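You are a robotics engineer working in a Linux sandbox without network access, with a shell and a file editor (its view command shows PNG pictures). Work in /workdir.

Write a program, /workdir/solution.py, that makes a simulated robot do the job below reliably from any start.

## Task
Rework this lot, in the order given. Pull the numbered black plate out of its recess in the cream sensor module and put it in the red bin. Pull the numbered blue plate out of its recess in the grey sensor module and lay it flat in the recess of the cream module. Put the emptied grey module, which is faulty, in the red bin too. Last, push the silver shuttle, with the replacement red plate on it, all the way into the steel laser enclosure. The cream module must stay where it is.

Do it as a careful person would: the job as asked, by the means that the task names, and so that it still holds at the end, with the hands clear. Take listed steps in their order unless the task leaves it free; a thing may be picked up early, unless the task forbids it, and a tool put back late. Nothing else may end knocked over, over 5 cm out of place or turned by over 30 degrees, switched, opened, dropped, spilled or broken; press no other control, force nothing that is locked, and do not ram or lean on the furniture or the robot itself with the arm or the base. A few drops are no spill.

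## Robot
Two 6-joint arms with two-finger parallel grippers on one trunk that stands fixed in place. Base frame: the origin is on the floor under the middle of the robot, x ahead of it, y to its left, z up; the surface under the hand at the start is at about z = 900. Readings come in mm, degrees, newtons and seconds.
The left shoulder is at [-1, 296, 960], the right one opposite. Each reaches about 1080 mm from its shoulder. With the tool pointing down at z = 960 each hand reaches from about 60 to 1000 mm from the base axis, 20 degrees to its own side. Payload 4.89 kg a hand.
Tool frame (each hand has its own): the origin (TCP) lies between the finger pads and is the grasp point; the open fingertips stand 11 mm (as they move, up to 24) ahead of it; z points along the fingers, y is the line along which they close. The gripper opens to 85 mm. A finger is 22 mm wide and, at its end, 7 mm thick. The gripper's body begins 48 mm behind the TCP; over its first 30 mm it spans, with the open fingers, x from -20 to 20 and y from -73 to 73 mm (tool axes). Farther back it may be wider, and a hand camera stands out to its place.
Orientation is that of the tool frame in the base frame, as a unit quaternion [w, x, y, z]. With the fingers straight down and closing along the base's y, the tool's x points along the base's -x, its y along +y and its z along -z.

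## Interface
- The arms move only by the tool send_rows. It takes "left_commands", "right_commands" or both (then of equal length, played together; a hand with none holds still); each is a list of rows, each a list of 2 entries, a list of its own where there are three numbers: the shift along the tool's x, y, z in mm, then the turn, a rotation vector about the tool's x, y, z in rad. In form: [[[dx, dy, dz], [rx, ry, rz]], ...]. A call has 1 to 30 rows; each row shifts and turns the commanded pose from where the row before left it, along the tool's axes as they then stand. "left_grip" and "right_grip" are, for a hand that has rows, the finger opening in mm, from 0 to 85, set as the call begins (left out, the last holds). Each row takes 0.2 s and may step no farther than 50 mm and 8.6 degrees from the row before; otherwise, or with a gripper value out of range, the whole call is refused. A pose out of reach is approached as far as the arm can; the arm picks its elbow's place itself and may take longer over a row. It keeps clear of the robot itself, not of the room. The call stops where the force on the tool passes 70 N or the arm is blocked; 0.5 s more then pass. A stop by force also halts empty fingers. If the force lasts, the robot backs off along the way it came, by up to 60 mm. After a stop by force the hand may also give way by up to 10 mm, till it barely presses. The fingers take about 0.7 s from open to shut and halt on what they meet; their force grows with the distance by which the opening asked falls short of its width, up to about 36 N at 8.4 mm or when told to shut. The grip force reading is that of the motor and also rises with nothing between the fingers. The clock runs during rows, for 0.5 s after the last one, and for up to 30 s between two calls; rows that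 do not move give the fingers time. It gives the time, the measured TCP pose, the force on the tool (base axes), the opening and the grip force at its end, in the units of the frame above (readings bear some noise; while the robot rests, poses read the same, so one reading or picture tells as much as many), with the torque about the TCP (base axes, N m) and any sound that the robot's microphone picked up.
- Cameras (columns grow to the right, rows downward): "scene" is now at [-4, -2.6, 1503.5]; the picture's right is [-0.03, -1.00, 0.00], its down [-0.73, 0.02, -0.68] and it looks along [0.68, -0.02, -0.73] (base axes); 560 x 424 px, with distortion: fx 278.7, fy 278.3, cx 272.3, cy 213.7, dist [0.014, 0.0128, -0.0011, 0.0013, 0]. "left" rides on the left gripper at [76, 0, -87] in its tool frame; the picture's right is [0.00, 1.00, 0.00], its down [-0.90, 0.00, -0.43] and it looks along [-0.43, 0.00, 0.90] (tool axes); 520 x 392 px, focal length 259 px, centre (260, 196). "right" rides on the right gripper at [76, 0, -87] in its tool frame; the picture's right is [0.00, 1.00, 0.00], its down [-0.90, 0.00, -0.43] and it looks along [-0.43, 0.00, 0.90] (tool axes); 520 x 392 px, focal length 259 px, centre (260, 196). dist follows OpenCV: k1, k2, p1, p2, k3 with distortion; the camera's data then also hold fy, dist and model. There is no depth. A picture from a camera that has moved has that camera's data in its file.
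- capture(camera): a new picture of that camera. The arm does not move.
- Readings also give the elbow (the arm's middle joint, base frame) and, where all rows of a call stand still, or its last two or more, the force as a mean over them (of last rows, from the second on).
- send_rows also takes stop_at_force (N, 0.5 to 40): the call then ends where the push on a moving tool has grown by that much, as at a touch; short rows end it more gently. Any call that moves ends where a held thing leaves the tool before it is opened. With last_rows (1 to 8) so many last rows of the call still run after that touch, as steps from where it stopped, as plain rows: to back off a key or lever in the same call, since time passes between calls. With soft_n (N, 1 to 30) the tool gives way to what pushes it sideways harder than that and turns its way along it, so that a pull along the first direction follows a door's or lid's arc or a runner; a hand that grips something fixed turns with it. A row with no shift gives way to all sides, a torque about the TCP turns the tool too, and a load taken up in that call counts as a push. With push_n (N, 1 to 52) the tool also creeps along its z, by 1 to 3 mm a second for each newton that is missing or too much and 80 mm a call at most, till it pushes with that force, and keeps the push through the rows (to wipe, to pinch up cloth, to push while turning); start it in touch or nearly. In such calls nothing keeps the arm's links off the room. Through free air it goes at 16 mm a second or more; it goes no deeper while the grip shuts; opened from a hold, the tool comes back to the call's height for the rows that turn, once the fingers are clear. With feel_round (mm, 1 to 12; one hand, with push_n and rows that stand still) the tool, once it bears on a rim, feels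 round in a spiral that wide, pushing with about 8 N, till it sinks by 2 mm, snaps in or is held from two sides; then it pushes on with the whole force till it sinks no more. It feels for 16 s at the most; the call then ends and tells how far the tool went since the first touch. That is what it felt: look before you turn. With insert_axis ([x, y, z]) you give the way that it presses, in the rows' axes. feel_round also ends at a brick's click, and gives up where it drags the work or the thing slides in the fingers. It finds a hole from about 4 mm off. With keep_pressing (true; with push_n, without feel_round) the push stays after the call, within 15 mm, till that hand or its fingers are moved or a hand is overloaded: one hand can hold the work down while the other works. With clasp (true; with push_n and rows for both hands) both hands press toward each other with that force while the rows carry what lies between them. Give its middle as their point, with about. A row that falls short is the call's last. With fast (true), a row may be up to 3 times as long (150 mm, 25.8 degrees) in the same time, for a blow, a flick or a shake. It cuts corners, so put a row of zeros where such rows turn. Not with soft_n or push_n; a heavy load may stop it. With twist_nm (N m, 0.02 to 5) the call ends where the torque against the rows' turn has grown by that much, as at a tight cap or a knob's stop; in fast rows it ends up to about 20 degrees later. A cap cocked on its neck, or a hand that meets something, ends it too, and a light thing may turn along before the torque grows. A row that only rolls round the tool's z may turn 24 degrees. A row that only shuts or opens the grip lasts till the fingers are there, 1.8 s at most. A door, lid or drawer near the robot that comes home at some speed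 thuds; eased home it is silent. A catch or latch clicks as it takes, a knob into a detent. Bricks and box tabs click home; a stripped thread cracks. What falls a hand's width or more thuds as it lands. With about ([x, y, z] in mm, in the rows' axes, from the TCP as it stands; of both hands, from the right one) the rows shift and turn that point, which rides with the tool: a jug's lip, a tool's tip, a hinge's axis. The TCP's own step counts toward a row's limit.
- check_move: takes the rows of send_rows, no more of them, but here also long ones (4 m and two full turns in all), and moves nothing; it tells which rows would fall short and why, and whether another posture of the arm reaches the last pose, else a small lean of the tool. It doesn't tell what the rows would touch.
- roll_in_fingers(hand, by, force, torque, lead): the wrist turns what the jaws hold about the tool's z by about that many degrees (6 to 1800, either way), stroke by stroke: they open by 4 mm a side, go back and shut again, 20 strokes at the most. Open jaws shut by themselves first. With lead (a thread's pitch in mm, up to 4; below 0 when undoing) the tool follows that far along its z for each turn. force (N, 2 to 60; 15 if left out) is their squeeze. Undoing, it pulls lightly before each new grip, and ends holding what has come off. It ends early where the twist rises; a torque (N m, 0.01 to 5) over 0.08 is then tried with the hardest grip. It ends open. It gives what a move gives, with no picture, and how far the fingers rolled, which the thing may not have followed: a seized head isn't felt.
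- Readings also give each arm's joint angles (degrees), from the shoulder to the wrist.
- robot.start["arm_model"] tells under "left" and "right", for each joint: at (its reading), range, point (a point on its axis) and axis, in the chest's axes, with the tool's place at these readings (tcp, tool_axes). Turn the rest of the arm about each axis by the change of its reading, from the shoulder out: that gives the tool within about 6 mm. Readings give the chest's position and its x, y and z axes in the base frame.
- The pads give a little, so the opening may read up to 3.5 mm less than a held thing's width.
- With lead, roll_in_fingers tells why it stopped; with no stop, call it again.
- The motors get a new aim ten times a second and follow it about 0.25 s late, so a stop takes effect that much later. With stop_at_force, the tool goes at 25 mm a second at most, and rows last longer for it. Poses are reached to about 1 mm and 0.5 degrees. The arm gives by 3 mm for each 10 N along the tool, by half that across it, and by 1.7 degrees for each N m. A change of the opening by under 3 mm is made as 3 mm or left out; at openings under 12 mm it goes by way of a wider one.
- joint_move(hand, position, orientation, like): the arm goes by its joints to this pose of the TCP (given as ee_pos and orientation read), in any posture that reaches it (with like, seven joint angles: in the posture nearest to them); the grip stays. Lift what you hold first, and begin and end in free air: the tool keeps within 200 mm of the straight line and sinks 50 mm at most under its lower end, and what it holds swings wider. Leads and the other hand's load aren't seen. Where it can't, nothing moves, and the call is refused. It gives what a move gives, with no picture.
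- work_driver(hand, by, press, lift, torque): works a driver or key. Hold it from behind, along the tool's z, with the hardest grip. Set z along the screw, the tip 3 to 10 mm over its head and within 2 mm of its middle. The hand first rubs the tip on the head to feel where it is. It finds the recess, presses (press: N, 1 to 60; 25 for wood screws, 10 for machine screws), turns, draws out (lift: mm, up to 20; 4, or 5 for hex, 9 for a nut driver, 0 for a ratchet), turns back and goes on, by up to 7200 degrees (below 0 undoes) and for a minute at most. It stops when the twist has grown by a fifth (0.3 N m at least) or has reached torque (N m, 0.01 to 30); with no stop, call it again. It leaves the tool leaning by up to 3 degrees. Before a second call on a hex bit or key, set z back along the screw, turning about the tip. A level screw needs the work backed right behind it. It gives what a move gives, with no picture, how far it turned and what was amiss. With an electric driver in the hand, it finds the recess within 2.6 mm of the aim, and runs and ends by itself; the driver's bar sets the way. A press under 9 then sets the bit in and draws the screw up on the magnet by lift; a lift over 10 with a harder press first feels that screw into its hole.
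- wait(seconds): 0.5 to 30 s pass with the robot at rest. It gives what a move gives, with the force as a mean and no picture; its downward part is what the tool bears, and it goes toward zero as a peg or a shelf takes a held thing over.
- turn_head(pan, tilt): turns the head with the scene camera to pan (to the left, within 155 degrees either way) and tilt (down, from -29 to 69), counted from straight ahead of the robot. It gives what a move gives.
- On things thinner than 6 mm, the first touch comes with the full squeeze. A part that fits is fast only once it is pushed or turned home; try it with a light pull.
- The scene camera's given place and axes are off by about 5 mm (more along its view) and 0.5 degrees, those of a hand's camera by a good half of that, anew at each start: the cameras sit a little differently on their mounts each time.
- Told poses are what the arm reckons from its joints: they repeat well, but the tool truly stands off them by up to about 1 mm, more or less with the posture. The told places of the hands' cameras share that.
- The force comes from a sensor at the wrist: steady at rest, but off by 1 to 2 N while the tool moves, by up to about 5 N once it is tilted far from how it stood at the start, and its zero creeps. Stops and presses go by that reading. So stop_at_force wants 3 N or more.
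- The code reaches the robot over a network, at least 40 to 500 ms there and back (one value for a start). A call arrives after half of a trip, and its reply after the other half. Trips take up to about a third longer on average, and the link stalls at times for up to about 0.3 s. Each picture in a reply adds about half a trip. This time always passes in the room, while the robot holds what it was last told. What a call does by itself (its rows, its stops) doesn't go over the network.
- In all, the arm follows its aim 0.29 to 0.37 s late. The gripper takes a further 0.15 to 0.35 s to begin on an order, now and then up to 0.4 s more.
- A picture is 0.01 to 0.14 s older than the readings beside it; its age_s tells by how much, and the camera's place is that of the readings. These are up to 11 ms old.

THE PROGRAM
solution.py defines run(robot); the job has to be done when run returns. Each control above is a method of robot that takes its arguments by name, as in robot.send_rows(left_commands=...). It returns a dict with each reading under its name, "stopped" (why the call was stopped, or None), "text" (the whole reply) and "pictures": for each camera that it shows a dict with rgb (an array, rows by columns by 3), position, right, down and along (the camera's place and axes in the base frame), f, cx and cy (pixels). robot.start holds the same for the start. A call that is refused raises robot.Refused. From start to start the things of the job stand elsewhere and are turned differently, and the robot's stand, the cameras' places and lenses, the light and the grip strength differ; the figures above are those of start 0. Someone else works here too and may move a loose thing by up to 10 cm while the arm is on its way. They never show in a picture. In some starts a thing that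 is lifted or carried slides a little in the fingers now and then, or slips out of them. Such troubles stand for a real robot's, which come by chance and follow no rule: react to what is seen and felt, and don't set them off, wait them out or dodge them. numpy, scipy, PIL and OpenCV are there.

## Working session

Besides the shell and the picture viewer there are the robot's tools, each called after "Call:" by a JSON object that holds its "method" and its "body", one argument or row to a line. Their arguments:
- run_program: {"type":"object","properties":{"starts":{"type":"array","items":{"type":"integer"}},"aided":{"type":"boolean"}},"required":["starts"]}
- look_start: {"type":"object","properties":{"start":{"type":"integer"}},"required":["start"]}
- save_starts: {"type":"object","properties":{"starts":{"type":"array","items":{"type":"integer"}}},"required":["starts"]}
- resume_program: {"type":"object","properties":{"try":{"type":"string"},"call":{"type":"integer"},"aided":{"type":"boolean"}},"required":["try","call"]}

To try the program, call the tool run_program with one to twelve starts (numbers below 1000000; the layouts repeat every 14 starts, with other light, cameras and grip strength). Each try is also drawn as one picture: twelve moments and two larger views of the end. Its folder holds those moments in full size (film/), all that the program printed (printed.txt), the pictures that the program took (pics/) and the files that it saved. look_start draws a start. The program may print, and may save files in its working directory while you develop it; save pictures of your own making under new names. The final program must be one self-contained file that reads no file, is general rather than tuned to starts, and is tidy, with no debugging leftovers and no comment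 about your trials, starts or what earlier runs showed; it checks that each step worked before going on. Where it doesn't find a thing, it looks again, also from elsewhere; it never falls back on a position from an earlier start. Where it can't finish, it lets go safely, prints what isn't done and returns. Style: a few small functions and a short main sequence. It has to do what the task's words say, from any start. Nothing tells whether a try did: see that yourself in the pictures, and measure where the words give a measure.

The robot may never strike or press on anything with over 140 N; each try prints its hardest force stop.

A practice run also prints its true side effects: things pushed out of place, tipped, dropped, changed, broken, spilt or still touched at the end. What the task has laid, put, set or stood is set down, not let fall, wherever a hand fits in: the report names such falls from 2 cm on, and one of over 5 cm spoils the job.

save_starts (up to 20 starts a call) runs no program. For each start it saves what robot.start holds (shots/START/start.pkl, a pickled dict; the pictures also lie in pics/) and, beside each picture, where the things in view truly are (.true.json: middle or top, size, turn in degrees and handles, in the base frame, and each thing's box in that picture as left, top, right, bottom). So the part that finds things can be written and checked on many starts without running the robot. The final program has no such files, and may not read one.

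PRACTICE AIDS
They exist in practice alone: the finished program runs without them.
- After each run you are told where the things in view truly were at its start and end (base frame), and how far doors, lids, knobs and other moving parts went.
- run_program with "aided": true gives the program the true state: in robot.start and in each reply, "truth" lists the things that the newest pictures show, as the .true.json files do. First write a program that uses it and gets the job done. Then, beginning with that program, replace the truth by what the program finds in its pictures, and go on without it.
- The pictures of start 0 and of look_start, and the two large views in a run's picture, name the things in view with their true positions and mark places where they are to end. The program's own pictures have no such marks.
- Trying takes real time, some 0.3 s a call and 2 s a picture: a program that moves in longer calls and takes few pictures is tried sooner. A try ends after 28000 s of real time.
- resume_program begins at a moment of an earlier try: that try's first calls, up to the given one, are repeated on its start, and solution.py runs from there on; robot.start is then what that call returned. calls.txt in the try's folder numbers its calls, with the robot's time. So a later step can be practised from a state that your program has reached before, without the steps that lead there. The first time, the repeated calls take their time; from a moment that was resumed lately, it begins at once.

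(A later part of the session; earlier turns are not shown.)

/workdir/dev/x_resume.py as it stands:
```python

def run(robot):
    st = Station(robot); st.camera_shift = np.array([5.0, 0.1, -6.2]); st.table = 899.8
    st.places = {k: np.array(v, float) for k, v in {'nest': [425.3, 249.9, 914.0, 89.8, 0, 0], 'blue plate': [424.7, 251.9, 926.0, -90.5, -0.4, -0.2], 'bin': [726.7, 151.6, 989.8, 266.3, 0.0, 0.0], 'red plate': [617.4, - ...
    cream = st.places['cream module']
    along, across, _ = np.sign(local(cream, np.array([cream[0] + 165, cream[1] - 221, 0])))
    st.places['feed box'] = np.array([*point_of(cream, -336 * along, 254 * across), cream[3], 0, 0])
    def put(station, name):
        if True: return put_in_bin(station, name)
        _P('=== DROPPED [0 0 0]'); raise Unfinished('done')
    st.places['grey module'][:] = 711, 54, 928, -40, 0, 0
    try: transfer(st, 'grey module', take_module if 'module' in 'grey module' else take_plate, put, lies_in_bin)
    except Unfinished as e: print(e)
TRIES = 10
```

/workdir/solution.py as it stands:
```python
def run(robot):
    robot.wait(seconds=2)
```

```bash
cd /workdir && sed -n 330,640p dev/main.py
```

```text
        self.grip(self.gap + 6)

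    def touch(self, depth):
        """Goes down gently; gives True if something was met within the depth."""
        return not self.move(self.aim[0] - depth * UP, step=2, pressing=True, stop_at_force=3)

    def tip_height(self):
        """The height of the higher fingertip."""
        return max((self.position + self.rotation.apply([0, y * self.gap, tip_reach(self.gap)]))[2] for y in (-.5, .5))

    def yaw(self):
        x, y, _ = self.rotation.apply([-1, 0, 0])
        return np.degrees(np.arctan2(y, x))

    def easy_yaw(self, yaw):
        """Of the two turns of the hand that suit a thing, the nearer one that the wrist makes with ease."""
        return min((y for y in wrap(yaw) + np.array([-180, 0, 180]) if -125 <= y <= 75), key=lambda y: abs(y - self.yaw()))


# ---------------------------------------------------------------- finding things

class Station:
    """The working arm, the newest picture, and where the things were last seen."""

    def __init__(self, robot):
        self.robot, self.arm = robot, Arm(robot, 'left')
        self.table, self.camera_shift = 900.0, np.zeros(3)
        self.places, self.view, self.bin_leeway = {}, None, BIN_LEEWAY

    def snap(self, camera='left'):
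        shift = self.arm.rotation.apply(self.camera_shift) if camera == 'left' else 0.0
        self.view = View(self.robot.capture(camera=camera)['pictures'][camera], shift, self.table)
        return self.view

    def rise(self):
        if self.arm.position[2] < self.table + TRAVEL - 5:
            self.arm.move([*self.arm.position[:2], self.table + TRAVEL], step=20)

    def hover(self, place, yaw, higher=0.0):
        """Takes the hand over a place, clear of the things on the bench; an empty hand opens."""
        arm = self.arm
        self.rise()
        if abs(yaw - arm.yaw()) > 170:
            arm.move(arm.position, arm.upright((yaw + arm.yaw()) / 2))
        arm.move([place[0], place[1], self.table + TRAVEL + higher], arm.upright(yaw), grip=None if arm.loaded else 85, rest=1)

    def survey(self, least):
        """Finds things roughly, anywhere on the bench, going from lookout to lookout till each has its least score."""
        missing = list(least)
        for (x, y, yaw), camera in itertools.product(LOOKOUTS, ('left', 'scene')):
            if camera == 'left':
                self.hover((x, y), yaw, higher=185)
            self.snap(camera)
            for name in list(missing):
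                for pose in self.view.guesses([name], (600, 50), 450, least[name])[:1]:
                    self.places[name] = pose
                    missing.remove(name)
            if not missing:
                return
        raise Unfinished('not found: ' + ', '.join(missing))

    def look_down(self, name, guess, yaw):
        """The pose of a thing, or None, from over where it is thought to be; the camera is kept inside a module's ends."""
        self.hover(guess[:3] + (-8 if name == 'bin' else 18) * heading(yaw), yaw)
        pose = self.snap().fit(name, [guess], margin=0.22)
        for look in looks_of(name):
            if pose is None:
                pose = self.view.fit(look, [guess] + self.view.guesses([look], guess, 120))
        return pose

    def find(self, name, turn=0):
        """Follows a thing from where it was last seen till it lies right under the hand; gives its pose."""
        arm, last, guess = self.arm, self.places[name], self.places[name]
        for other_side in (0, 90, 45, 135):
            for _ in range(4):
                pose = self.look_down(name, guess, arm.easy_yaw(guess[3] + turn))
                if pose is None:
                    break
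                if apart(pose, guess) < 12 and abs(wrap(pose[3] - guess[3])) < 12:
                    self.places[name] = pose
                    return pose
                last = guess = pose
            self.hover(last, arm.easy_yaw(last[3] + other_side), higher=170)
            guess = (self.snap().guesses(looks_of(name), last, 170, 0.1) + [last])[0]
        raise Unfinished(f'the {name} was not found')

    def module_under(self, plate):
        """Name and pose of the module that a plate lies on in the newest picture, turned the way of the hand."""
        for name in ('cream module', 'grey module'):
            guesses = [plate * [1, 1, 1, 1, 0, 0]] + self.view.guesses([name], plate, 35)[:1]
            module = self.view.fit(name, guesses, spread=[3, 3, 0, 1.5, 0, 0])
            if module is not None and abs(plate[2] - module[2]) < 8 and abs(wrap(plate[3] - module[3])) < 20:
                module[3] = self.arm.easy_yaw(module[3])
                self.places[name] = module
                return name, module
        return None, None

    def in_hand(self, name):
        """The pose of the held thing in the newest picture; unseen, it is taken to sit in the middle of the grip."""
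        arm = self.arm
        guess = np.array([*arm.position + arm.rotation.apply([0, 0, arm.depth]), arm.yaw(), 0, 0])
        pose = self.view.fit(name, [guess, guess], spread=[3, 3, 2, 1.5, 2, 1])
        return guess if pose is None else pose


def calibrate(station):
    """Learns how the hand camera sits and how high the table is, from two opposite views of the black plate and a touch."""
    arm = station.arm
    first, rotation = station.find('black plate'), arm.rotation
    second = station.look_down('black plate', first, arm.yaw() - np.copysign(180, arm.yaw()))
    if second is None or apart(first, second) > 20:
        raise Unfinished('the black plate was not seen from its other end')
    middle = (first[:3] + second[:3]) / 2
    arm.grip(20)
    arm.move(middle + (tip_reach(20) + 10) * UP, step=25, rest=1)
    if not arm.touch(22):
        raise Unfinished('the black plate was not felt where it was seen')
    middle[2] = arm.tip_height()
    station.camera_shift = rotation.inv().apply(middle - first[:3])
    station.table = middle[2] - 24.5
    station.places['black plate'][:3] = middle


# ---------------------------------------------------------------- picking up

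def bin_rim(station):
    bin_ = station.places['bin']
    return bin_[:3] + turn_of(bin_).apply(outline(198, 139, [0], spacing=3))


def bin_beside(station, module):
    """How far across from the middle of a module the bin's rim is, at the place of the hand; signed."""
    rim = local(module, bin_rim(station))
    beside = rim[np.abs(rim[:, 0]) < 20, 1]
    return min(beside, key=abs, default=np.copysign(999, rim[:, 1].mean()))


def slide_bin(station, module, wanted):
    """Slides the bin aside by its wall, within its leeway, if it is nearer to a module than wanted; gives True if it did."""
    arm, bin_, beside = station.arm, station.places['bin'], bin_beside(station, module)
    way = min(wanted + 4 - abs(beside), station.bin_leeway)
    if way <= 4:
        return False
    wall = min((point_of(bin_, across=y) for y in (-68, 68)), key=lambda point: apart(point, station.places['grey module']))
    arm.move([*wall[:2], arm.position[2]], downward(arm.easy_yaw(bin_[3])), grip=26, rest=4)
    station.bin_leeway -= way
    if arm.move(wall + 2 * UP, step=5, stop_at_force=5):
        arm.grip(0)
        arm.move(arm.aim[0] + np.copysign(way, beside) * heading(module[3] + 90), step=4, rest=1, pressing=True, stop_at_force=15)
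        arm.grip(20)
    station.find('bin')
    return True


def make_room(station, module):
    """Looks at the bin anew if it shows close to the module under the hand, and slides it aside if the hand would brush it."""
    bench = np.array([[*point_of(module, 0, across)[:2], station.table, module[3], 0, 0] for across in range(-160, 161, 10)])
    if station.view.rate([('red', True, patch(50, 6))], bench).max() > 0.15:
        station.find('bin')
        slide_bin(station, module, HAND_ROOM)
        station.hover(module, module[3])


def fingers_at(module, side, along, across, z, roll, gap):
    """The TCP pose with the fingertips' middle over a point of a module and the higher tip at z."""
    rotation = downward(module[3], side * roll)
    tips = point_of(module, along, side * across)
    tips[2] = z - gap / 2 * abs(np.sin(np.radians(roll)))
    return tips - rotation.apply([0, 0, tip_reach(gap)]), rotation


def slide_plate(station, name, module, side, goal):
    """Drags a plate with one fingertip till it lies flat in the middle of its recess, or `goal` to one side of that."""
    arm = station.arm
    arm.grip(56)
    arm.move(*fingers_at(module, side, 0, 12, module[2] + 15, 6, 56), step=25, rest=1)
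    for _ in range(4):
        guesses = [[*xy[:2], module[2] + 1, module[3], 0, 0] for xy in (station.places[name], point_of(module, 0, side * goal))]
        plate = station.snap().fit(name, guesses, spread=[3, 3, 1, 2, .6, .6])
        if plate is None:
            return False
        station.places[name] = plate
        along, across, _ = local(module, plate[:3]) * [1, side, 1]
        raised_end = -110 * turn_of(plate).apply(UP) @ heading(module[3])
        if raised_end * np.sign(along) > 1.8 and abs(along) > 0.4:
            along = np.sign(along) * max(abs(along), 2.5)
        if abs(along) < 1.5 and abs(across - goal) < 1.5:
            return True
        start = 12 + max(across, 0)
        arm.move(*fingers_at(module, side, along, start, plate[2] + 5, 6, 56), step=10, rest=1)
        if not arm.touch(12):
            return False
        pressed = arm.tip_height() - 1
        arm.move(*fingers_at(module, side, along, start, pressed, 6, 56), pressing=True)
        end = start + goal - across + np.clip(goal - across, -1, 1)
        arm.move(*fingers_at(module, side, 0, end, pressed, 6, 56), step=3, rest=1, pressing=True)
        arm.move(arm.aim[0] + 8 * UP, pressing=True, rest=1)
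    return False


def rock_out(arm, module, lid, side, roll):
    """Takes a plate that overhangs its module: each finger in turn dips past the lid's edge, for a deep grip."""
    def go(across, z, lean, gap=50, **options):
        arm.move(*fingers_at(module, side, 0, across, z, lean, gap), **options)

    go(6, lid + 6, roll, gap=56, rest=1)
    if not arm.touch(11) or arm.tip_height() > lid + 2.2:
        return False
    lid = arm.tip_height()
    arm.grip(46)
    go(6, lid + 2.2, -3, pressing=True)
    go(-6, lid + 2.2, -3, step=4, pressing=True)
    if apart(arm.position, arm.aim[0]) > 3:
        go(6, lid + 2.2, -3, step=4, pressing=True)
        arm.let_go()
        return False
    go(-6, lid - 1.5, -roll, rest=3, pressing=True)
    if arm.take_hold(PLATE, 13):
        go(0, lid + 20, 0, step=10)
    return arm.loaded


def downhill(station, plate):
    """The heading in which a plate slopes down if it leans on something, or None."""
    x, y, _ = turn_of(plate).apply(UP)
    return np.degrees(np.arctan2(y, x)) if tilt_of(plate) > 8 and plate[2] > station.table + 6 else None


def pinch_up(station, name, pitch=0.0):
    """Takes a loose plate by its edges, as deep as the fingertips get, but never down beside a module under it."""
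    arm, plate, lean = station.arm, station.places[name], -10
    yaw = arm.easy_yaw(plate[3])
    rotation = square_to(plate, yaw, pitch, lean)
    lids = [station.places[base][2] - 3 for base in ROLLS if np.all(np.abs(local(station.places[base], plate[:3])) < [70, 12, 20])]
    above = plate[:3] + 14 * UP - rotation.apply([0, 0, tip_reach(58)])
    arm.move([*above[:2], arm.position[2]], rotation, grip=58, rest=3)
    if not arm.move(above, step=5, stop_at_force=5):
        return False
    arm.touch(arm.tip_height() - max(lids, default=plate[2] - 18) - 3)
    droop = 55 * abs(np.sin(np.radians(plate[4] - pitch)))
    if arm.tip_height() < plate[2] + 4 and arm.take_hold(PLATE, np.clip(arm.position[2] - plate[2], 8, 20) + droop, lean):
        arm.move(arm.position + 6 * UP, step=1)
        arm.move(arm.position + 25 * UP, arm.upright(yaw), step=5, rest=1)
    return arm.loaded


def room(station, others, middle, yaw, length, width):
    """The gap between a rectangle on the bench and the nearest of the other things."""
    points = middle + Rot.from_euler('Z', yaw, degrees=True).apply(outline(length, width, [0], spacing=8))
    return min((np.abs(local(station.places[other], points)[:, :2]) - FOOTPRINTS[other]).max(1).min() for other in others)


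def within_bench(station, name, point):
    """How far inside the part of the bench that is known to be there a point is."""
    known = np.array([station.places[other][:2] for other in (name, *FOOTPRINTS)])
    return min(*point[:2] - known.min(0), *known.max(0) - point[:2]) + 25


def poke(station, point, yaw, shift, hook=False):
    """Sets the shut fingertips down on a point for a stroke; gives True if they touch.

    The hand leans away from the bin where that is near; elsewhere it can lean into the stroke, so that a corner hooks an edge.
    """
    arm = station.arm
    gaps = (np.linspace(point, point + shift, 8)[:, None] - bin_rim(station)).reshape(-1, 3) * [1, 1, 0]
    gap = min(gaps, key=np.linalg.norm)
    distance = np.linalg.norm(gap)
    lean = ramp(distance, 70, 25) * gap / distance
    if hook:
        lean += (1.3 * ramp(distance, 30, 75) - lean @ heading(yaw)) * heading(yaw)
    rotation = Rot.from_rotvec(np.radians(25) * np.cross(UP, lean)) * downward(arm.easy_yaw(yaw))
    above = point + 14 * UP - 4 * lean - rotation.apply([0, 0, tip_reach(0)])
    arm.move([*above[:2], arm.position[2]], rotation, grip=0, rest=4)
    return arm.move(above, step=5, stop_at_force=5) and arm.touch(26)


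def push_flat(station, name, toward, from_behind):
    """Moves a leaning plate downhill, off its prop, with the fingertips behind its top edge or on its face; True if it did."""
    arm, plate, way = station.arm, station.places[name], heading(toward)
    if within_bench(station, name, plate[:3] + 45 * way) < 0:
        return False
    reach = max(d for d in range(16, 57, 8) if d == 16 or room(station, TALL, plate[:3] + d * way, plate[3], 110, 50) > -6)
    uphill = turn_of(plate).inv().apply(-way) * [1, 1, 0]
    top = plate[:3] + turn_of(plate).apply(uphill / np.abs(uphill / [55, 25, 1]).max())
    from_behind = from_behind and room(station, TALL, top - 19 * way, toward, 28, 20) > 0
    spot, shift = (top - 19 * way, (reach + 8) * way) if from_behind else (top + 19 * way, reach * way)
    pressing = {'push_n': 3} if poke(station, spot, toward, shift, hook=from_behind) else {}
    arm.move(arm.position + shift, step=1.5, stop_at_force=25 if pressing else 10, **pressing)
    return True


def ways_out(station, name, wanted):
    """Pushes (start, hand heading, shift) that get the hand more of the wanted room round a thing, the best first."""
    middle, yaw, others = station.places[name][:3], station.places[name][3], set(FOOTPRINTS) - {name}
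    size = (110, 50) if 'plate' in name else (142, 54)

    def merit(place):
        return min(room(station, others, place, yaw, 28, size[1] + 30), room(station, TALL, place, yaw, 46, 138), wanted)

    tightest, pushes = min(room(station, others, middle, yaw, *size), 2) - 6, []
    for turn, aside in [*itertools.product((0, 180), (0, -9, 9)), *itertools.product((90, 270), (0, -42, 42))]:
        best = merit(middle) + 2, None
        for slant in (0, -7, 7, -14, 14):
            way = heading(yaw + turn + slant)
            start = middle + aside * heading(yaw + turn + 90) - (size[turn % 180 // 90] / 2 + 16) / np.cos(np.radians(slant)) * way
            for reach in range(0, 250 if abs(aside) < 10 else 30, 10):
                end = middle + reach * way
                if room(station, others, start + reach * way, yaw + turn, 28, 20) < 0 \
                        or room(station, others, end, yaw, *size) < tightest or within_bench(station, name, end) < 0:
                    break
                value = merit(end) - (reach + 3 * abs(slant) + 6 * abs(aside)) / 200
```

```bash
cd /workdir && sed -n 640,1000p dev/main.py; cat dev/build.sh; cat dev/mkresume.py
```

```text
                value = merit(end) - (reach + 3 * abs(slant) + 6 * abs(aside)) / 200
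                if value > best[0]:
                    best = value, (start, yaw + turn, (reach + 8) * way)
        pushes.append(best)
    return [push for _, push in sorted(pushes, key=lambda item: -item[0]) if push]


def push_clear(station, name, retries):
    """Pushes a thing out from between others, farther and from another side at each retry; gives True if it did."""
    arm, pushes = station.arm, ways_out(station, name, 5 + 8 * retries)
    if not pushes:
        return False
    start, toward, shift = pushes[retries % len(pushes)]
    if poke(station, np.array([*start[:2], station.table]), toward, shift):
        start = arm.position
        arm.move(arm.aim[0] + 0.7 * UP, pressing=True)
        arm.move(arm.aim[0] + shift, step=5, pressing=True, stop_at_force=12)
        station.places[name][:2] += (arm.position - start)[:2]
    return True


def away_from_bin(station, module):
    return -np.sign(bin_beside(station, module))


def take_loose_plate(station, name, failures):
    """Picks up a plate that has fallen, after pushing it off a prop and out from between things; gives True if it is held."""
    plate = station.places[name]
    toward = downhill(station, plate)
    wedged = all(room(station, [other], plate[:3], plate[3], 110, 50) < 20 for other in ('bin', 'cream module'))
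    if wedged and slide_bin(station, np.append(plate[:3], station.places['cream module'][3]), HAND_ROOM):
        return False
    if toward is None:
        pushed = failures % 2 == 0 and plate[2] < station.table + 20 and push_clear(station, name, failures // 2)
    elif failures % 4 == 0 and abs(plate[5]) < 10 and room(station, TALL, plate[:3] + 20 * heading(toward), plate[3], 80, 138) > 0:
        return pinch_up(station, name, np.clip(plate[4], -25, 25))
    else:
        pushed = failures % 4 < 2 and push_flat(station, name, toward, failures % 4 == 0 or abs(plate[5]) < 10) \
            or failures % 4 < 3 and push_clear(station, name, failures // 4)
    return not pushed and pinch_up(station, name)


def take_plate(station, name, failures):
    """Picks up the plate under the hand, or gets it ready for that, in another way after each failure; gives True if it is held."""
    plate = station.places[name]
    base, module = station.module_under(plate)
    if module is None:
        return take_loose_plate(station, name, failures)
    make_room(station, module)
    if failures % 3 == 2 or failures % 3 == 0 and abs(wrap(plate[3] - module[3])) > 4:
        return pinch_up(station, name)
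    side = away_from_bin(station, module)
    ready = side * local(module, plate[:3])[1] > OVERHANG / 2 or failures
    return slide_plate(station, name, module, side, OVERHANG) and ready \
        and rock_out(station.arm, module, station.places[name][2] - 3, side, ROLLS[base])


def take_module(station, name, failures):
    """Picks up the module under the hand, square to its top; gives True if it is held."""
    arm, module = station.arm, station.places[name]
    leaning = abs(module[4]) > 10
    if failures % 2 == leaning and push_clear(station, name, failures // 2):
        return False
    rotation = square_to(module, arm.easy_yaw(module[3]), leaning * module[4])
    out = -rotation.apply(UP)
    arm.grip(68)
    arm.move(module[:3] + (tip_reach(68) + 12) * out, rotation, step=25, rest=1, via=module[:3] + 90 * out if leaning else None)
    station.snap()
    fits = (station.view.fit(look, [module]) for look in looks_of(name))
    if not any(again is not None and apart(again, module) < 4 + 6 * leaning for again in fits):
        return False
    if arm.move(module[:3] + (tip_reach(54) - 16) * out, step=5, stop_at_force=6) and arm.take_hold(MODULE, 6) and leaning:
        arm.move(arm.position + 80 * out, step=10)
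        arm.move(arm.position, arm.upright(arm.yaw()))
    return arm.loaded


# ---------------------------------------------------------------- putting down

def passes_low(station, way):
    """Tells whether a low carry through poses (x, y, z, yaw) is clear of the tall things, or no tighter than at its ends."""
    gaps = [min(room(station, TALL + ['red plate'], pose[:3], pose[3], *size) for size in ((146, 62), (80, 120))) for pose in way]
    return min(gaps) >= max(min(0, gaps[0], gaps[-1]), -20)


def carry(station, place, yaw):
    """Takes the held thing over a place, if it can round the bin rather than over it, so that it has not far to fall."""
    arm = station.arm
    z = station.table + LOW + arm.hanging()
    start, end = np.array([*arm.position[:2], z, arm.yaw()]), np.array([*place[:2], z, yaw])
    for detour in range(0, 91, 15):
        middle = np.array([*(start + end)[:3] / 2, yaw])
        middle[:2] += detour * (middle - station.places['bin'][:4])[:2] / apart(middle, station.places['bin'])
        if passes_low(station, [*np.linspace(start, middle, 8), *np.linspace(middle, end, 8)]) and abs(yaw - start[3]) < 170:
            arm.move(start[:3], step=15)
            arm.move(end[:3], arm.upright(yaw), step=30, via=middle[:3])
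            return
    station.hover(place, yaw)


def beside_bin(station, name):
    """Carries the held thing to the nearest side of the bin; gives the bin's pose if its corner shows there as expected."""
    arm, bin_, stops = station.arm, station.places['bin'], []
    for turn, out, back in ((0, 177, 14), (90, 148, 43), (180, 177, 14), (270, 148, 43)):
        yaw = arm.easy_yaw(bin_[3] + turn + 90)
        place = bin_[:3] + out * heading(bin_[3] + turn) - back * heading(yaw)
        crowded = room(station, set(FOOTPRINTS) - {name}, place, yaw, 110, 50) < 0
        stops.append((apart(place, arm.position) + abs(yaw - arm.yaw()) / 2 + 100 * crowded, yaw, place))
    _, yaw, place = min(stops, key=lambda stop: stop[0])
    carry(station, place, yaw)
    score, _ = station.snap().refine(bin_foot(*np.sign(local(bin_, place))[:2]), bin_, [.5, .5, 0, .1, 0, 0], rounds=3, first=300)
    return bin_ if score > 0.6 else None


def put_in_bin(station, name):
    """Sets the held thing down in the middle of the bin: a plate crosswise, a module lengthwise."""
    arm, turn = station.arm, 90 if 'plate' in name else 0
    bin_ = beside_bin(station, name)
    for _ in range(3):
        bin_ = station.find('bin', turn) if bin_ is None else bin_
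        along = local(np.array([*arm.position, arm.yaw()]), station.in_hand(name)[:3])[0]
        yaw, floor = arm.easy_yaw(bin_[3] + turn), station.table + arm.hanging()
        x, y, _ = bin_[:3] - along * heading(yaw)
        if arm.position[2] < floor + 105:
            arm.move([*arm.position[:2], floor + 112], arm.upright(yaw), step=20)
        if arm.move([x, y, floor + 32], arm.upright(yaw), via=[x, y, arm.position[2]], pause=1) \
                and arm.move([x, y, floor + 18], step=5, stop_at_force=5) and arm.touch(30):
            station.places[name] = np.array([x, y, arm.position[2] - arm.depth, yaw, 0, 0])
            arm.let_go()
            return
        bin_ = None
    raise Unfinished(f'the {name} meets something on its way into the bin')


def lay_in_recess(station, name):
    """Lays the held plate into the recess of the cream module."""
    arm, cream = station.arm, station.places['cream module']
    carry(station, cream, arm.easy_yaw(cream[3]))
    arm.move(cream[:3] + (tip_reach(50) + 14) * UP, step=15, rest=1)
    station.snap()
    plate = station.in_hand(name)
    arm.move(arm.position + (cream[:3] - plate[:3]) * [1, 1, 0] - 6 * UP, arm.upright(arm.yaw() + wrap(cream[3] - plate[3])), rest=1)
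    arm.touch(18)
    station.places[name] = cream.copy()
    arm.let_go()


def lies_in_bin(station, name):
    return np.all(np.abs(local(station.places['bin'], station.places[name][:3]) + 60 * UP) < [80, 55, 45])


def lies_in_recess(station, name):
    """Tells whether the plate lies flat in the cream module; one that is a little off is slid into place."""
    base, module = station.module_under(station.places[name])
    if base != 'cream module' or abs(wrap(station.places[name][3] - module[3])) > 4:
        return False
    seated = slide_plate(station, name, module, away_from_bin(station, module), 0)
    if seated and abs(wrap(station.places[name][3] - module[3])) < 3:
        return True
    station.find(name)
    return False


# ---------------------------------------------------------------- the steps

def transfer(station, name, take, put, is_there):
    """Takes a thing and puts it down, again from wherever it falls, till it is seen where it belongs."""
    arm, before, failures = station.arm, None, 0
    for attempt in range(TRIES + 1):
        station.find('bin')
        pose = station.find(name).copy()
        if is_there(station, name):
            return
        failures = failures + 1 if attempt and apart(pose, before) < 5 else 0
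        before = pose
        try:
            if attempt < TRIES and take(station, name, failures):
                put(station, name)
        except Slipped:
            station.places[name] = np.array([*arm.position[:2], pose[2], arm.yaw(), 0, 0])
    raise Unfinished(f'the {name} could not be put in its place')


def prepare(station):
    """Takes the right hand out of the way and finds the things; the feed box adjoins the nest, away from the grey module."""
    Arm(station.robot, 'right').move([230, -320, 1280], downward(0))
    station.survey({'nest': 0.09, 'blue plate': 0.55, 'bin': 0.45, 'red plate': 0.7})
    station.places['black plate'] = station.places['nest'] + [0, 0, 10, 0, 0, 0]
    station.places['cream module'] = station.places['black plate'].copy()
    station.places['grey module'] = station.places['blue plate'].copy()
    calibrate(station)
    cream = station.places['black plate']
    along, across, _ = np.sign(local(cream, station.places['grey module'][:3]))
    station.places['feed box'] = np.array([*point_of(cream, -336 * along, 254 * across), cream[3], 0, 0])


def bin_black_plate(station):
    transfer(station, 'black plate', take_plate, put_in_bin, lies_in_bin)


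def move_blue_plate(station):
    transfer(station, 'blue plate', take_plate, lay_in_recess, lies_in_recess)
    face, _ = LOOKS['blue plate']['fine'][0]
    if station.view.rate(face, station.places['blue plate'][None])[0] < 0.32:
        print('The blue plate seems to lie in the recess with its number down.')


def bin_grey_module(station):
    transfer(station, 'grey module', take_module, put_in_bin, lies_in_bin)


def see_shuttle(station, guess):
    """The pose of the red plate, turned toward the enclosure, from over the bench in front of it."""
    guess[3] += 180 * (local(guess, station.places['nest'][:3])[0] > 0)
    for back, higher in ((HANDLE, 20), (HANDLE + 30, 70), (HANDLE + 60, 20)):
        station.hover(point_of(station.places['red plate'], -back), wrap(guess[3], 360), higher)
        plate = station.snap().fit('red plate', [guess] + station.view.guesses(['red plate'], guess, 60)[:1])
        if plate is not None:
            plate[3] = guess[3] + wrap(plate[3] - guess[3])
            return plate
    raise Unfinished('the shuttle was not found')


def push_shuttle(station):
    """Pushes the shuttle by its handle till it stands at its stop; the shut fingers lean forward, for reach."""
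    arm = station.arm
    plate = station.places['red plate'] = see_shuttle(station, station.places['red plate'])
    start, way = point_of(plate, -HANDLE - 55), heading(plate[3])
    start[2] = station.table + 90
    arm.move(start + 60 * UP, downward(plate[3], lean=25), grip=0, rest=3)
    if not arm.move(start, step=5, stop_at_force=6):
        raise Unfinished("the way to the shuttle's handle is blocked")
    for _ in range(10):
        if not arm.move(arm.aim[0] + 21 * way, step=4, pressing=True, stop_at_force=12):
            break
    pushed = (arm.position - start) @ way - 22
    arm.move(arm.position - 30 * way, step=10)
    arm.move(arm.position + 90 * UP, grip=85, step=25, rest=2)
    home = np.array([*point_of(plate, STROKE), *plate[3:]])
    if abs(pushed - STROKE) > 12 or station.snap().rate([('red', True, patch(30, 30, -30))], home[None])[0] < 0.6:
        raise Unfinished('the shuttle did not go all the way in')


def withdraw(station):
    """Sets down what is still held, and takes the hand clear."""
    arm = station.arm
    try:
        if arm.loaded:
            arm.move([*arm.position[:2], station.table + 15], step=3, stop_at_force=4)
            arm.let_go()
    except Slipped:
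        print('What the hand held has slipped out.')
    station.hover((450, 100), -45, higher=150)


def run(robot):
    station = Station(robot)
    steps = [(prepare, 'finding the things'), (bin_black_plate, 'black plate into the bin'),
             (move_blue_plate, 'blue plate into the cream module'), (bin_grey_module, 'grey module into the bin'),
             (push_shuttle, 'shuttle into the enclosure')]
    try:
        while steps:
            steps[0][0](station)
            del steps[0]
    except (Unfinished, robot.Refused) as trouble:
        print(f'Stopped: {trouble}. Not done: ' + '; '.join(title for _, title in steps) + '.')
    withdraw(station)
cd /workdir && cat dev/main.py "$@" dev/debug_tail.py > solution.py && python -m pyflakes dev/main.py 2>/dev/null; python -c "import ast;ast.parse(open('/workdir/solution.py').read())"
# usage: mkresume.py RUN TIME  -> writes dev/x_resume.py that goes on with the transfer of the thing last handled; prints the call number
import sys,re,pickle,numpy as np
run,t=sys.argv[1],float(sys.argv[2]); L=open(f'/workdir/runs/{run}/log.txt').read()
line=[l for l in L.split('\n') if ' shift ' in l][0]
shift=[float(x) for x in re.search(r'shift \[(.*?)\]',line).group(1).split()]; table=float(re.search(r'table (\S+)',line).group(1))
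places={k:[float(x) for x in v.split(',')]+[0,0] for k,v in re.findall(r"'([a-z ]+)': array\(\[(.*?)\]",line)}
last=None
for d in pickle.load(open(f'/workdir/runs/{run}/data.pkl','rb')):
    if d['t']>t+1: break
    for n,g,p in d['fits']:
        if p is not None: places[n]=[round(float(x),1) for x in p]
name=sys.argv[3]
call=[l.split() for l in open(f'/workdir/runs/{run}/calls.txt')]; n=max(int(c[0]) for c in call if float(c[1])<=t+1 and c[3]=='capture')
open('/workdir/dev/x_resume.py','w').write(f'''
def run(robot):
    st = Station(robot); st.camera_shift = np.array({shift}); st.table = {table}
    st.places = {{k: np.array(v, float) for k, v in {places}.items()}}
    cream = st.places['cream module']
    along, across, _ = np.sign(local(cream, np.array([cream[0] + 165, cream[1] - 221, 0])))
    st.places['feed box'] = np.array([*point_of(cream, -336 * along, 254 * across), cream[3], 0, 0])
    def put(station, name):
        if {len(sys.argv)>5}: return put_in_bin(station, name)
        _P('=== DROPPED [0 0 0]'); raise Unfinished('done')
    try: transfer(st, '{name}', take_module if 'module' in '{name}' else take_plate, put, lies_in_bin)
    except Unfinished as e: print(e)
TRIES = {sys.argv[4] if len(sys.argv)>4 else 10}
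''')
print('call',n)
```

```bash
cd /workdir && ls runs | tail -30; python dev/short.py 048_start175 | tail -30; python dev/short.py 048_start180 | tail -30; cat dev/debug_tail.py
```

```text
041_start1006
041_start1007
041_start1008
041_start1009
041_start1010
041_start1011
042_start1010
043_start1010
044_start1010
045_start1010
045_start170
045_start171
046_start1007
046_start1010
046_start171
047_start170
048_start172
048_start175
048_start176
048_start177
048_start180
048_start181
049_start177
050_start177
051_start175
052_start175
053_start175
054_start163
055_start124
056_start1002
499 AT blue  #57 [635, 82, 927, -90] s0.66 | rock_out=F
525 AT blue  #60 [640, 82, 927, -90] s0.61
549 AT blue  #64 [633, 82, 927, -90] s0.64 | h49.9 | DROP [491 266 973]
589 AT blue  #68 [523, 265, 914, 94, 1, 30] s0.48 T31 | edge
615 AT blue  #70 [523, 265, 915, 94, 0, 31] s0.48 T31 | face
649 AT blue  #72 [523, 265, 915, 94, 0, 30] s0.48 T30 | pinch_up=F
669 AT blue  #74 [523, 265, 915, 94, 0, 31] s0.48 T30 | pinch_up=F
687 AT blue  #76 [524, 265, 915, 94, 0, 30] s0.47 T30 | edge
713 AT blue  #78 [524, 265, 915, 94, 0, 30] s0.47 T30 | face
744 AT blue  #80 [524, 265, 915, 94, 0, 30] s0.50 T30 | pinch_up=F
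764 AT blue  #82 [523, 265, 915, 94, 0, 30] s0.47 T30 | pinch_up=F
784 AT blue  #84 [523, 265, 916, 94, -1, 31] s0.47 T30 | edge
810 AT blue  #86 [524, 265, 914, 94, 0, 30] s0.48 T30 | face
840 AT blue  #88 [524, 265, 914, 94, 0, 30] s0.46 T30 | pinch_up=F
860 AT blue  #90 [524, 265, 915, 94, -1, 30] s0.47 T30 | pinch_up=F
880 AT blue  #92 [524, 265, 914, 94, 1, 30] s0.48 T30 | edge
906 AT blue  #94 [524, 265, 915, 94, 0, 30] s0.47 T30 | face
943 AT blue  #97 [542, 266, 910, 92, 0, 16] s0.49 T17 | edge
971 BIN 710,282,258
974 AT blue  #99 [548, 266, 902, 90] s0.50 | push_clear
1005 AT blue  #101 [548, 125, 902, 90] s0.57 | h49.9 | DROP [514 207 974]
1040 AT blue  #103 [520, 203, 917, -86, -1, -46] s0.86 T48 | edge
1077 AT blue  #106 [538, 204, 910, 93, -8, 0] s0.52 T8 | push_clear
1105 AT blue  #108 [543, 123, 903, 93] s0.58 | h49.9 | DROP [508 213 973]
1143 AT blue  #111 [560, 213, 902, 84] s0.96 T180 | push_clear
1171 AT blue  #113 [551, 120, 902, 84] s0.96 T180 | h49.9
1211 AT blue  #116 [475, 303, 919, -89, -4, 2] s0.94 T180 | lies_in_recess
1226 AT grey  #119 [641, 82, 928, -90] s0.77 | h54.0 | take_module | foot 1.0 | DROP [664 114 1044]
1255 AT grey  #123 [665, 116, 927, -108] s0.64 | h54.0 | take_module | foot 0.99 | DROP [666 128 1045]
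1318 withdraw
48 AT black #6 [475, 252, 924, 90] s0.66
75 AT black #10 [466, 252, 924, -90] s0.64 | h49.9 | DROP [554 207 973]
113 AT black #13 [556, 209, 902, 99] s0.52 | push_clear
143 AT black #15 [567, 158, 901, 100] s0.52 | h49.9 | DROP [576 159 975]
179 AT black #17 [577, 160, 901, -69] s0.52 | h49.9 | DROP [598 166 975]
214 AT black #19 [599, 168, 901, -66] s0.52 | h49.9 | foot 0.65
260 AT black #22 [751, 287, 905, -46] s0.53 | lies_in_bin
271 AT blue  #24 [641, 30, 927, 90] s0.59
308 AT blue  #29 [632, 31, 927, -90] s0.66 | rock_out=F
338 AT blue  #32 [642, 31, 927, -89] s0.57
368 AT blue  #36 [632, 30, 927, -90] s0.62 | rock_out=F
398 AT blue  #39 [639, 30, 927, -89] s0.62
435 AT blue  #44 [634, 29, 927, -89] s0.62 | rock_out=F
465 AT blue  #47 [640, 30, 927, -89] s0.63
493 AT blue  #51 [633, 30, 927, -89] s0.62 | h49.9 | DROP [635 37 973]
533 AT blue  #54 [635, 38, 931, -95, 4, 1] s0.61 T4 | h49.9 | DROP [499 220 973]
572 AT blue  #57 [523, 224, 915, 93, 0, 30] s0.49 T30 | edge
612 AT blue  #60 [554, 226, 903, 88] s0.54 | push_clear
644 AT blue  #62 [563, 319, 903, 88] s0.52 | push_clear
673 AT blue  #64 [567, 342, 903, 87] s0.55 | h49.9 | DROP [512 287 974]
714 AT blue  #67 [529, 290, 912, -90, 0, -23] s0.48 T24 | edge
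753 AT blue  #70 [548, 289, 902, 90] s0.50 | push_clear
789 AT blue  #73 [555, 200, 903, 88] s0.54 | push_clear
821 AT blue  #75 [561, 130, 902, 88] s0.64 | push_clear
853 AT blue  #77 [560, 68, 903, 88] s0.54 | h49.9
893 BIN 755,283,225
898 AT blue  #80 [476, 252, 924, -90] s0.57 | lies_in_recess
917 AT grey  #83 [642, 30, 928, -89] s0.76 | h53.9 | take_module | DROP [622 150 985]
944 AT grey  #86 [623, 151, 928, -49] s0.76 | h53.9 | take_module | foot 0.96 | DROP [644 190 1044]
1000 withdraw


# ================= development wrapper =================
import pickle as _pk, functools as _ft, traceback as _tb
_log = open('log.txt', 'w'); _data = []; _t = [0.0]; _truth = [None]
np.set_printoptions(precision=1, suppress=True, floatmode='fixed', linewidth=200)
def _P(*a): print(f'{_t[0]:6.1f}', *a, file=_log, flush=True)
class _Spy:
    def __init__(s, r): s._r = r; s.start = s.last = r.start; s.Refused = r.Refused
    def send_rows(s, **k):
        r = s.last = s._r.send_rows(**k); _t[0] = r['t']
        h = [l.strip() for l in r['text'].split('\n') if 'heard' in l]
        if r['stopped'] or h: _P('    stop' if r['stopped'] else '    sound', (r['stopped'] or '')[:70] if 'as was asked' not in (r['stopped'] or '') else 'touch', h or '', np.array(r['left_ee_pos']), 'gap', r['left_finger_gap'], 'F', r['left_ft_force'])
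        return r
    def capture(s, **k):
        r = s._r.capture(**k); _truth[0] = r.get('truth'); l = s.last
        _data.append(dict(n=len(_data), t=l['t'], cam=k['camera'], pic=r['pictures'][k['camera']], truth=r.get('truth'), pos=np.array(l['left_ee_pos']), quat=l['left_orientation'], gap=l['left_finger_gap'], fits=[]))
        return r
    def __getattr__(s, n): return getattr(s._r, n)
_TN = {'black plate': ('marked plate', 1.5), 'blue plate': ('marked plate', 1.5), 'cream module': ('sensor module', 13.5), 'grey module': ('sensor module', 13.5), 'bin': ('reject bin', 45), 'red plate': ('blank plate', 2)}
_fit, _refine = View.fit, View.refine
def _refine2(self, *a, **k):
    o = _refine(self, *a, **k); self.scores = getattr(self, 'scores', []) + [o[0]]
    if k.get('rounds') == 3: _data[-1]['foot'] = (a[0], a[1].copy(), o); _data[-1]['origin'] = self.origin; _P(f'  #{len(_data) - 1} foot', round(float(o[0]), 2), (o[1] - a[1])[:4], 'hand', _data[-1]['pos'])
    return o
def _fit2(self, name, guesses, **k):
    self.scores = []; p = _fit(self, name, guesses, **k); e = ''
    _data[-1]['origin'] = self.origin; _data[-1]['fits'].append((name, [g.copy() for g in guesses], None if p is None else p.copy()))
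    ts = [t for t in (_truth[0] or []) if t['name'] == _TN[name][0]]
    if p is not None and ts:
        t = min(ts, key=lambda t: np.linalg.norm(p[:3] - t['centre']))
        e = f"err {p[:3] - t['centre'] - UP * _TN[name][1]} yaw {wrap(p[3] - t['yaw'] - 90 * (name == 'bin')):.1f} tilt {t['tilt']}"
    _P(f'  #{len(_data) - 1} fit', name, p, 'score', ' '.join(f'{x:.2f}' for x in sorted(self.scores)[::-1][:4]), e)
    return p
View.fit, View.refine = _fit2, _refine2
def _trace(f):
    @_ft.wraps(f)
    def g(*a, **k):
        _P(f.__name__, *[x for x in a if isinstance(x, (str, int, float, np.bool_))])
        try: o = f(*a, **k)
        except Exception as e: _P(f.__name__, 'RAISED', repr(e)); raise
        if isinstance(o, (bool, np.bool_)): _P(f.__name__, '->', o)
        if f.__name__ == 'calibrate': _P('shift', a[0].camera_shift, 'table', round(a[0].table, 1), {k: v[:4] for k, v in a[0].places.items()})
        return o
    return g
for _n in 'calibrate push_flat push_clear make_room slide_bin slide_plate rock_out pinch_up take_module put_in_bin beside_bin lay_in_recess lies_in_bin lies_in_recess push_shuttle withdraw'.split():
    if _n in globals(): globals()[_n] = _trace(globals()[_n])
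_th = Arm.take_hold
def _th2(arm, *a):
    g0 = arm.grip; seen = []
    def g(x): g0(x); seen.append(arm.gap)
    arm.grip = g
    try: o = _th(arm, *a)
    finally: del arm.grip
    _P('    hold', bool(o), 'gap', seen[0], 'tip', round(arm.tip_height(), 1)); return o
Arm.take_hold = _th2
_run = run
def run(robot):
    try: _run(_Spy(robot))
    except Exception: _P(_tb.format_exc()); raise
    finally: _pk.dump(_data, open('data.pkl', 'wb'))
```

```bash
cd /workdir && grep -n "DROP" runs/048_start175/log.txt | tail -2; grep -n "DROP" runs/048_start180/log.txt | tail -2; awk '$2>1270 && $2<1300' runs/048_start175/calls.txt | cut -c1-120; echo; awk '$2>955 && $2<985' runs/048_start180/calls.txt | cut -c1-120
```

```text
604:1249.6 === DROPPED grey module [ 664.7  114.4 1044.4] from cream [ 190.4 -188.1]
621:1279.4 === DROPPED grey module [ 666.8  128.0 1045.2] from cream [ 192.5 -174.4]
399: 935.1 === DROPPED grey module [622.2 150.6 985.1] from cream [ 146.7 -101.3]
416: 967.5 === DROPPED grey module [ 644.3  190.0 1044.3] from cream [168.8 -61.9]
543 1271.7 s send_rows
544 1272.0 s capture
545 1275.9 s send_rows
546 1277.2 s send_rows
547 1279.4 s send_rows
548 1281.6 s send_rows
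549 1282.1 s capture
550 1284.9 s send_rows
551 1285.3 s capture
552 1289.1 s send_rows
553 1289.5 s capture
554 1292.4 s send_rows
555 1292.8 s capture
556 1297.8 s send_rows
557 1298.2 s capture

394 956.2 s send_rows
395 958.0 s send_rows
396 959.4 s send_rows
397 959.8 s capture
398 963.6 s send_rows
399 965.1 s send_rows
400 967.5 s send_rows
401 969.5 s send_rows
402 970.0 s capture
403 972.4 s send_rows
404 972.8 s capture
405 976.5 s send_rows
406 976.9 s capture
407 980.2 s send_rows
408 980.6 s capture
409 984.3 s send_rows
410 984.7 s capture
```

```bash
cd /workdir && python dev/mkresume.py 048_start180 970 'grey module' 8 put && sed -i "s/^    def put(station, name):/    st.places['grey module'][:] = 644, 190, 928, st.arm.yaw(), 0, 0\n    def put(station, name):/" dev/x_resume.py && cat dev/x_resume.py && sh dev/build.sh dev/x_resume.py
```

```text
call 402

def run(robot):
    st = Station(robot); st.camera_shift = np.array([1.2, 3.7, 0.2]); st.table = 900.1
    st.places = {k: np.array(v, float) for k, v in {'nest': [472.5, 248.4, 914.0, 90.2, 0, 0], 'blue plate': [476.1, 252.3, 925.5, -89.7, -0.5, -0.0], 'red plate': [663.3, -274.5, 957.0, 88.9, 0, 0], 'bin': [754.8, 284.0, 990.1, 224.8, 0.0, 0.0], 'black plate': [751.3, 286.6, 905.0, -46.2, -0.9, 0.1], 'cream module': [475.5, 251.8, 924.6, -89.8, 0.0, 0.0], 'grey module': [619.9, 169.7, 979.1, -44.9, -0.7, -0.5]}.items()}
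    cream = st.places['cream module']
    along, across, _ = np.sign(local(cream, np.array([cream[0] + 165, cream[1] - 221, 0])))
    st.places['feed box'] = np.array([*point_of(cream, -336 * along, 254 * across), cream[3], 0, 0])
    st.places['grey module'][:] = 644, 190, 928, st.arm.yaw(), 0, 0
    def put(station, name):
        if True: return put_in_bin(station, name)
        _P('=== DROPPED [0 0 0]'); raise Unfinished('done')
    try: transfer(st, 'grey module', take_module if 'module' in 'grey module' else take_plate, put, lies_in_bin)
    except Unfinished as e: print(e)
TRIES = 8
```

Call:
{"method": "resume_program", "body": {
  "try": "048_start180",
  "call": 402,
  "aided": true
}}

```text
start 180: the program crashed; ended at 975 s after 4 calls; force stops 0; side effects: module was dropped, not set down; sensor module was let fall 6 cm into its place; picture: runs/057_start180/film.png
truly, at the start (base frame, mm): marked plate middle [475.0, 251.0, 923.0], turned -90.0 degrees; reject bin middle [752.0, 286.0, 945.0], turned 133.0 degrees; marked plate middle [640.0, 30.0, 925.0], turned -90.0 degrees; recess of the cream module top [475.0, 251.0, 922.0], turned -90.0 degrees; sensor module middle [640.0, 30.0, 913.0], turned -90.0 degrees; marking shuttle middle [661.0, -234.0, 948.0], slid to 150.0 (shut 0.0, open 150.0); sensor module middle [475.0, 251.0, 911.0], turned -90.0 degrees; laser shutter middle [664.0, -331.0, 1098.0], slid to 99.2 (shut 0.0, open 100.0); right lid screw of the cream module middle [475.0, 187.0, 928.0], turned to 0.0 degrees (shut 0.0, open 1800.0); blank plate middle [660.0, -270.0, 955.0], turned -90.0 degrees
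truly, at the end (base frame, mm): marked plate middle [754.0, 284.0, 905.0], turned -45.0 degrees; reject bin middle [755.0, 284.0, 945.0], turned 135.0 degrees; marked plate middle [475.0, 252.0, 923.0], turned -90.0 degrees; recess of the cream module top [474.0, 251.0, 922.0], turned -90.0 degrees; sensor module middle [642.0, 193.0, 961.0], turned 45.0 degrees; marking shuttle middle [661.0, -234.0, 948.0], slid to 150.0 (shut 0.0, open 150.0); sensor module middle [474.0, 251.0, 911.0], turned -90.0 degrees; right lid screw of the grey module middle [664.0, 215.0, 1019.0], turned to 0.0 degrees (shut 0.0, open 1800.0); left lid screw of the grey module middle [603.0, 154.0, 925.0], turned to 0.0 degrees (shut 0.0, open 1800.0); electric screwdriver middle [925.0, -19.0, 1102.0], turned -90.0 degrees; blue slotted tray middle [647.0, 567.0, 930.0], turned -90.0 degrees; black feed box middle [729.0, 587.0, 935.0], turned -90.0 degrees
truly, parts that move: marking shuttle slides from 0 (shut) to 150 (open) mm: 150 at the start, 150 to 150 on the way, 150 at the end; laser shutter slides from 0 (shut) to 100 (open) mm: 99.2 at the start, 99.2 to 99.2 on the way, 99.2 at the end; right lid screw of the cream module turns from 0 (shut) to 1800 (open) degrees: 0 at the start, 0 to 0 on the way, 0 at the end; right screw shank of the grey module slides from 0 (shut) to 4 (open) mm: 0 at the start, 0 to 0 on the way, 0 at the end; right lid screw of the grey module turns from 0 (shut) to 1800 (open) degrees: 0 at the start, 0 to 0 on the way, 0 at the end; left lid screw of the grey module turns from 0 (shut) to 1800 (open) degrees: 0 at the start, 0 to 0 on the way, 0 at the end
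Traceback (most recent call last):
  File "solution.py", line 979, in run
    try: _run(_Spy(robot))
         ~~~~^^^^^^^^^^^^^
  File "solution.py", line 918, in run
    try: transfer(st, 'grey module', take_module if 'module' in 'grey module' else take_plate, put, lies_in_bin)
         ~~~~~~~~^^^^^^^^^^^^^^^^^^^^^^^^^^^^^^^^^^^^^^^^^^^^^^^^^^^^^^^^^^^^^^^^^^^^^^^^^^^^^^^^^^^^^^^^^^^^^^^
  File "solution.py", line 810, in transfer
    pose = station.find(name).copy()
           ~~~~~~~~~~~~^^^^^^
  File "solution.py", line 405, in find
    pose = self.look_down(name, guess, arm.easy_yaw(guess[3] + turn))
  File "solution.py", line 397, in look_down
    pose = self.view.fit(look, [guess] + self.view.guesses([look], guess, 120))
  File "solution.py", line 949, in _fit2
    ts = [t for t in (_truth[0] or []) if t['name'] == _TN[name][0]]
                                                       ~~~^^^^^^
KeyError: 'module on its side'
```

```bash
cd /workdir && sed -i "s/^_TN = {/_TN = {'module on its side': ('sensor module', 27), 'leaning module': ('sensor module', 10), /" dev/debug_tail.py && sh dev/build.sh dev/x_resume.py
```

```text
(no output)
```

Call:
{"method": "resume_program", "body": {
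  "try": "048_start180",
  "call": 402,
  "aided": true
}}

```text
start 180: the program ran to its end; ended at 1018 s after 24 calls; force stops 0; side effects: none; picture: runs/058_start180/film.png
truly, at the start (base frame, mm): marked plate middle [475.0, 251.0, 923.0], turned -90.0 degrees; reject bin middle [752.0, 286.0, 945.0], turned 133.0 degrees; marked plate middle [640.0, 30.0, 925.0], turned -90.0 degrees; recess of the cream module top [475.0, 251.0, 922.0], turned -90.0 degrees; sensor module middle [640.0, 30.0, 913.0], turned -90.0 degrees; marking shuttle middle [661.0, -234.0, 948.0], slid to 150.0 (shut 0.0, open 150.0); sensor module middle [475.0, 251.0, 911.0], turned -90.0 degrees; laser shutter middle [664.0, -331.0, 1098.0], slid to 99.2 (shut 0.0, open 100.0); right lid screw of the cream module middle [475.0, 187.0, 928.0], turned to 0.0 degrees (shut 0.0, open 1800.0); blank plate middle [660.0, -270.0, 955.0], turned -90.0 degrees
truly, at the end (base frame, mm): marked plate middle [754.0, 284.0, 905.0], turned -45.0 degrees; reject bin middle [755.0, 284.0, 945.0], turned 135.0 degrees; marked plate middle [475.0, 252.0, 923.0], turned -90.0 degrees; recess of the cream module top [474.0, 251.0, 922.0], turned -90.0 degrees; sensor module middle [755.0, 285.0, 920.0], turned 45.0 degrees; marking shuttle middle [661.0, -234.0, 948.0], slid to 150.0 (shut 0.0, open 150.0); sensor module middle [474.0, 251.0, 911.0], turned -90.0 degrees; right lid screw of the grey module middle [800.0, 330.0, 937.0], turned to 0.0 degrees (shut 0.0, open 1800.0); left lid screw of the grey module middle [710.0, 240.0, 937.0], turned to 0.0 degrees (shut 0.0, open 1800.0); black feed box middle [729.0, 587.0, 935.0], turned -90.0 degrees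; blue slotted tray middle [647.0, 567.0, 930.0], turned -90.0 degrees; electric screwdriver middle [925.0, -19.0, 1102.0], turned -90.0 degrees
truly, parts that move: marking shuttle slides from 0 (shut) to 150 (open) mm: 150 at the start, 150 to 150 on the way, 150 at the end; laser shutter slides from 0 (shut) to 100 (open) mm: 99.2 at the start, 99.2 to 99.2 on the way, 99.2 at the end; right lid screw of the cream module turns from 0 (shut) to 1800 (open) degrees: 0 at the start, 0 to 0 on the way, 0 at the end; right screw shank of the grey module slides from 0 (shut) to 4 (open) mm: 0 at the start, 0 to 0 on the way, 0 at the end; right lid screw of the grey module turns from 0 (shut) to 1800 (open) degrees: 0 at the start, 0 to 0 on the way, 0 at the end; left lid screw of the grey module turns from 0 (shut) to 1800 (open) degrees: 0 at the start, 0 to 0 on the way, 0 at the end
```

```bash
cd /workdir && cat runs/058_start180/log.txt | cut -c1-200; python dev/mkresume.py 048_start175 1282 'grey module' 8 put && sed -i "s/^    def put(station, name):/    st.places['grey module'][:] = 667, 128, 928, st.arm.yaw(), 0, 0\n    def put(station, name):/" dev/x_resume.py && sh dev/build.sh dev/x_resume.py
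```

```text
 971.6   #0 fit bin [754.8 283.8 990.1 224.8   0.0   0.0] score 0.70 0.56 err [-0.2 -0.2  0.1] yaw -0.2 tilt 0
 974.5   #1 fit grey module None score 0.48 
 974.5   #1 fit grey module None score 0.48 0.46 0.38 0.37 
 974.5   #1 fit module on its side None score 0.49 0.49 0.34 0.27 
 974.5   #1 fit leaning module [635.6 186.6 974.3 225.1  46.8   0.0] score 0.70 0.51 0.37 0.36 err [-6.4 -6.4  3.3] yaw 0.1 tilt 47
 974.5 lies_in_bin grey module
 974.5 lies_in_bin -> False
 974.5 take_module grey module 0
 982.0   #2 fit grey module [634.9 185.8 971.5 225.0  46.8   0.0] score 0.59 err [-7.1 -7.2 -3.0] yaw 0.0 tilt 47
 986.9     hold True gap 53.9 tip 963.6
 992.0 take_module -> True
 992.0 put_in_bin grey module
 992.0 beside_bin grey module
 997.7   #3 foot 0.98 [-0.6  1.7  0.0  0.0] hand [619.2 169.2 985.1]
 997.7   #3 fit grey module [617.2 172.8 978.8 -45.3  -0.8  -0.6] score 0.82 0.82 err [0.2 1.8 0.3] yaw -0.3 tilt 1
1008.6     stop touch  [757.3 287.0 941.5] gap 53.9 F [-0.3, 0.0, -1.3]
1014.4   #4 fit bin [754.9 284.1 990.1 224.9   0.0   0.0] score 0.76 0.59 err [-0.1  0.1  0.1] yaw -0.1 tilt 0
1016.8   #5 fit grey module [755.6 285.0 935.2  45.0   0.0   0.0] score 0.75 err [0.6 0.0 1.7] yaw -0.0 tilt 0
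1016.8 lies_in_bin grey module
1016.8 lies_in_bin -> True
call 549
```

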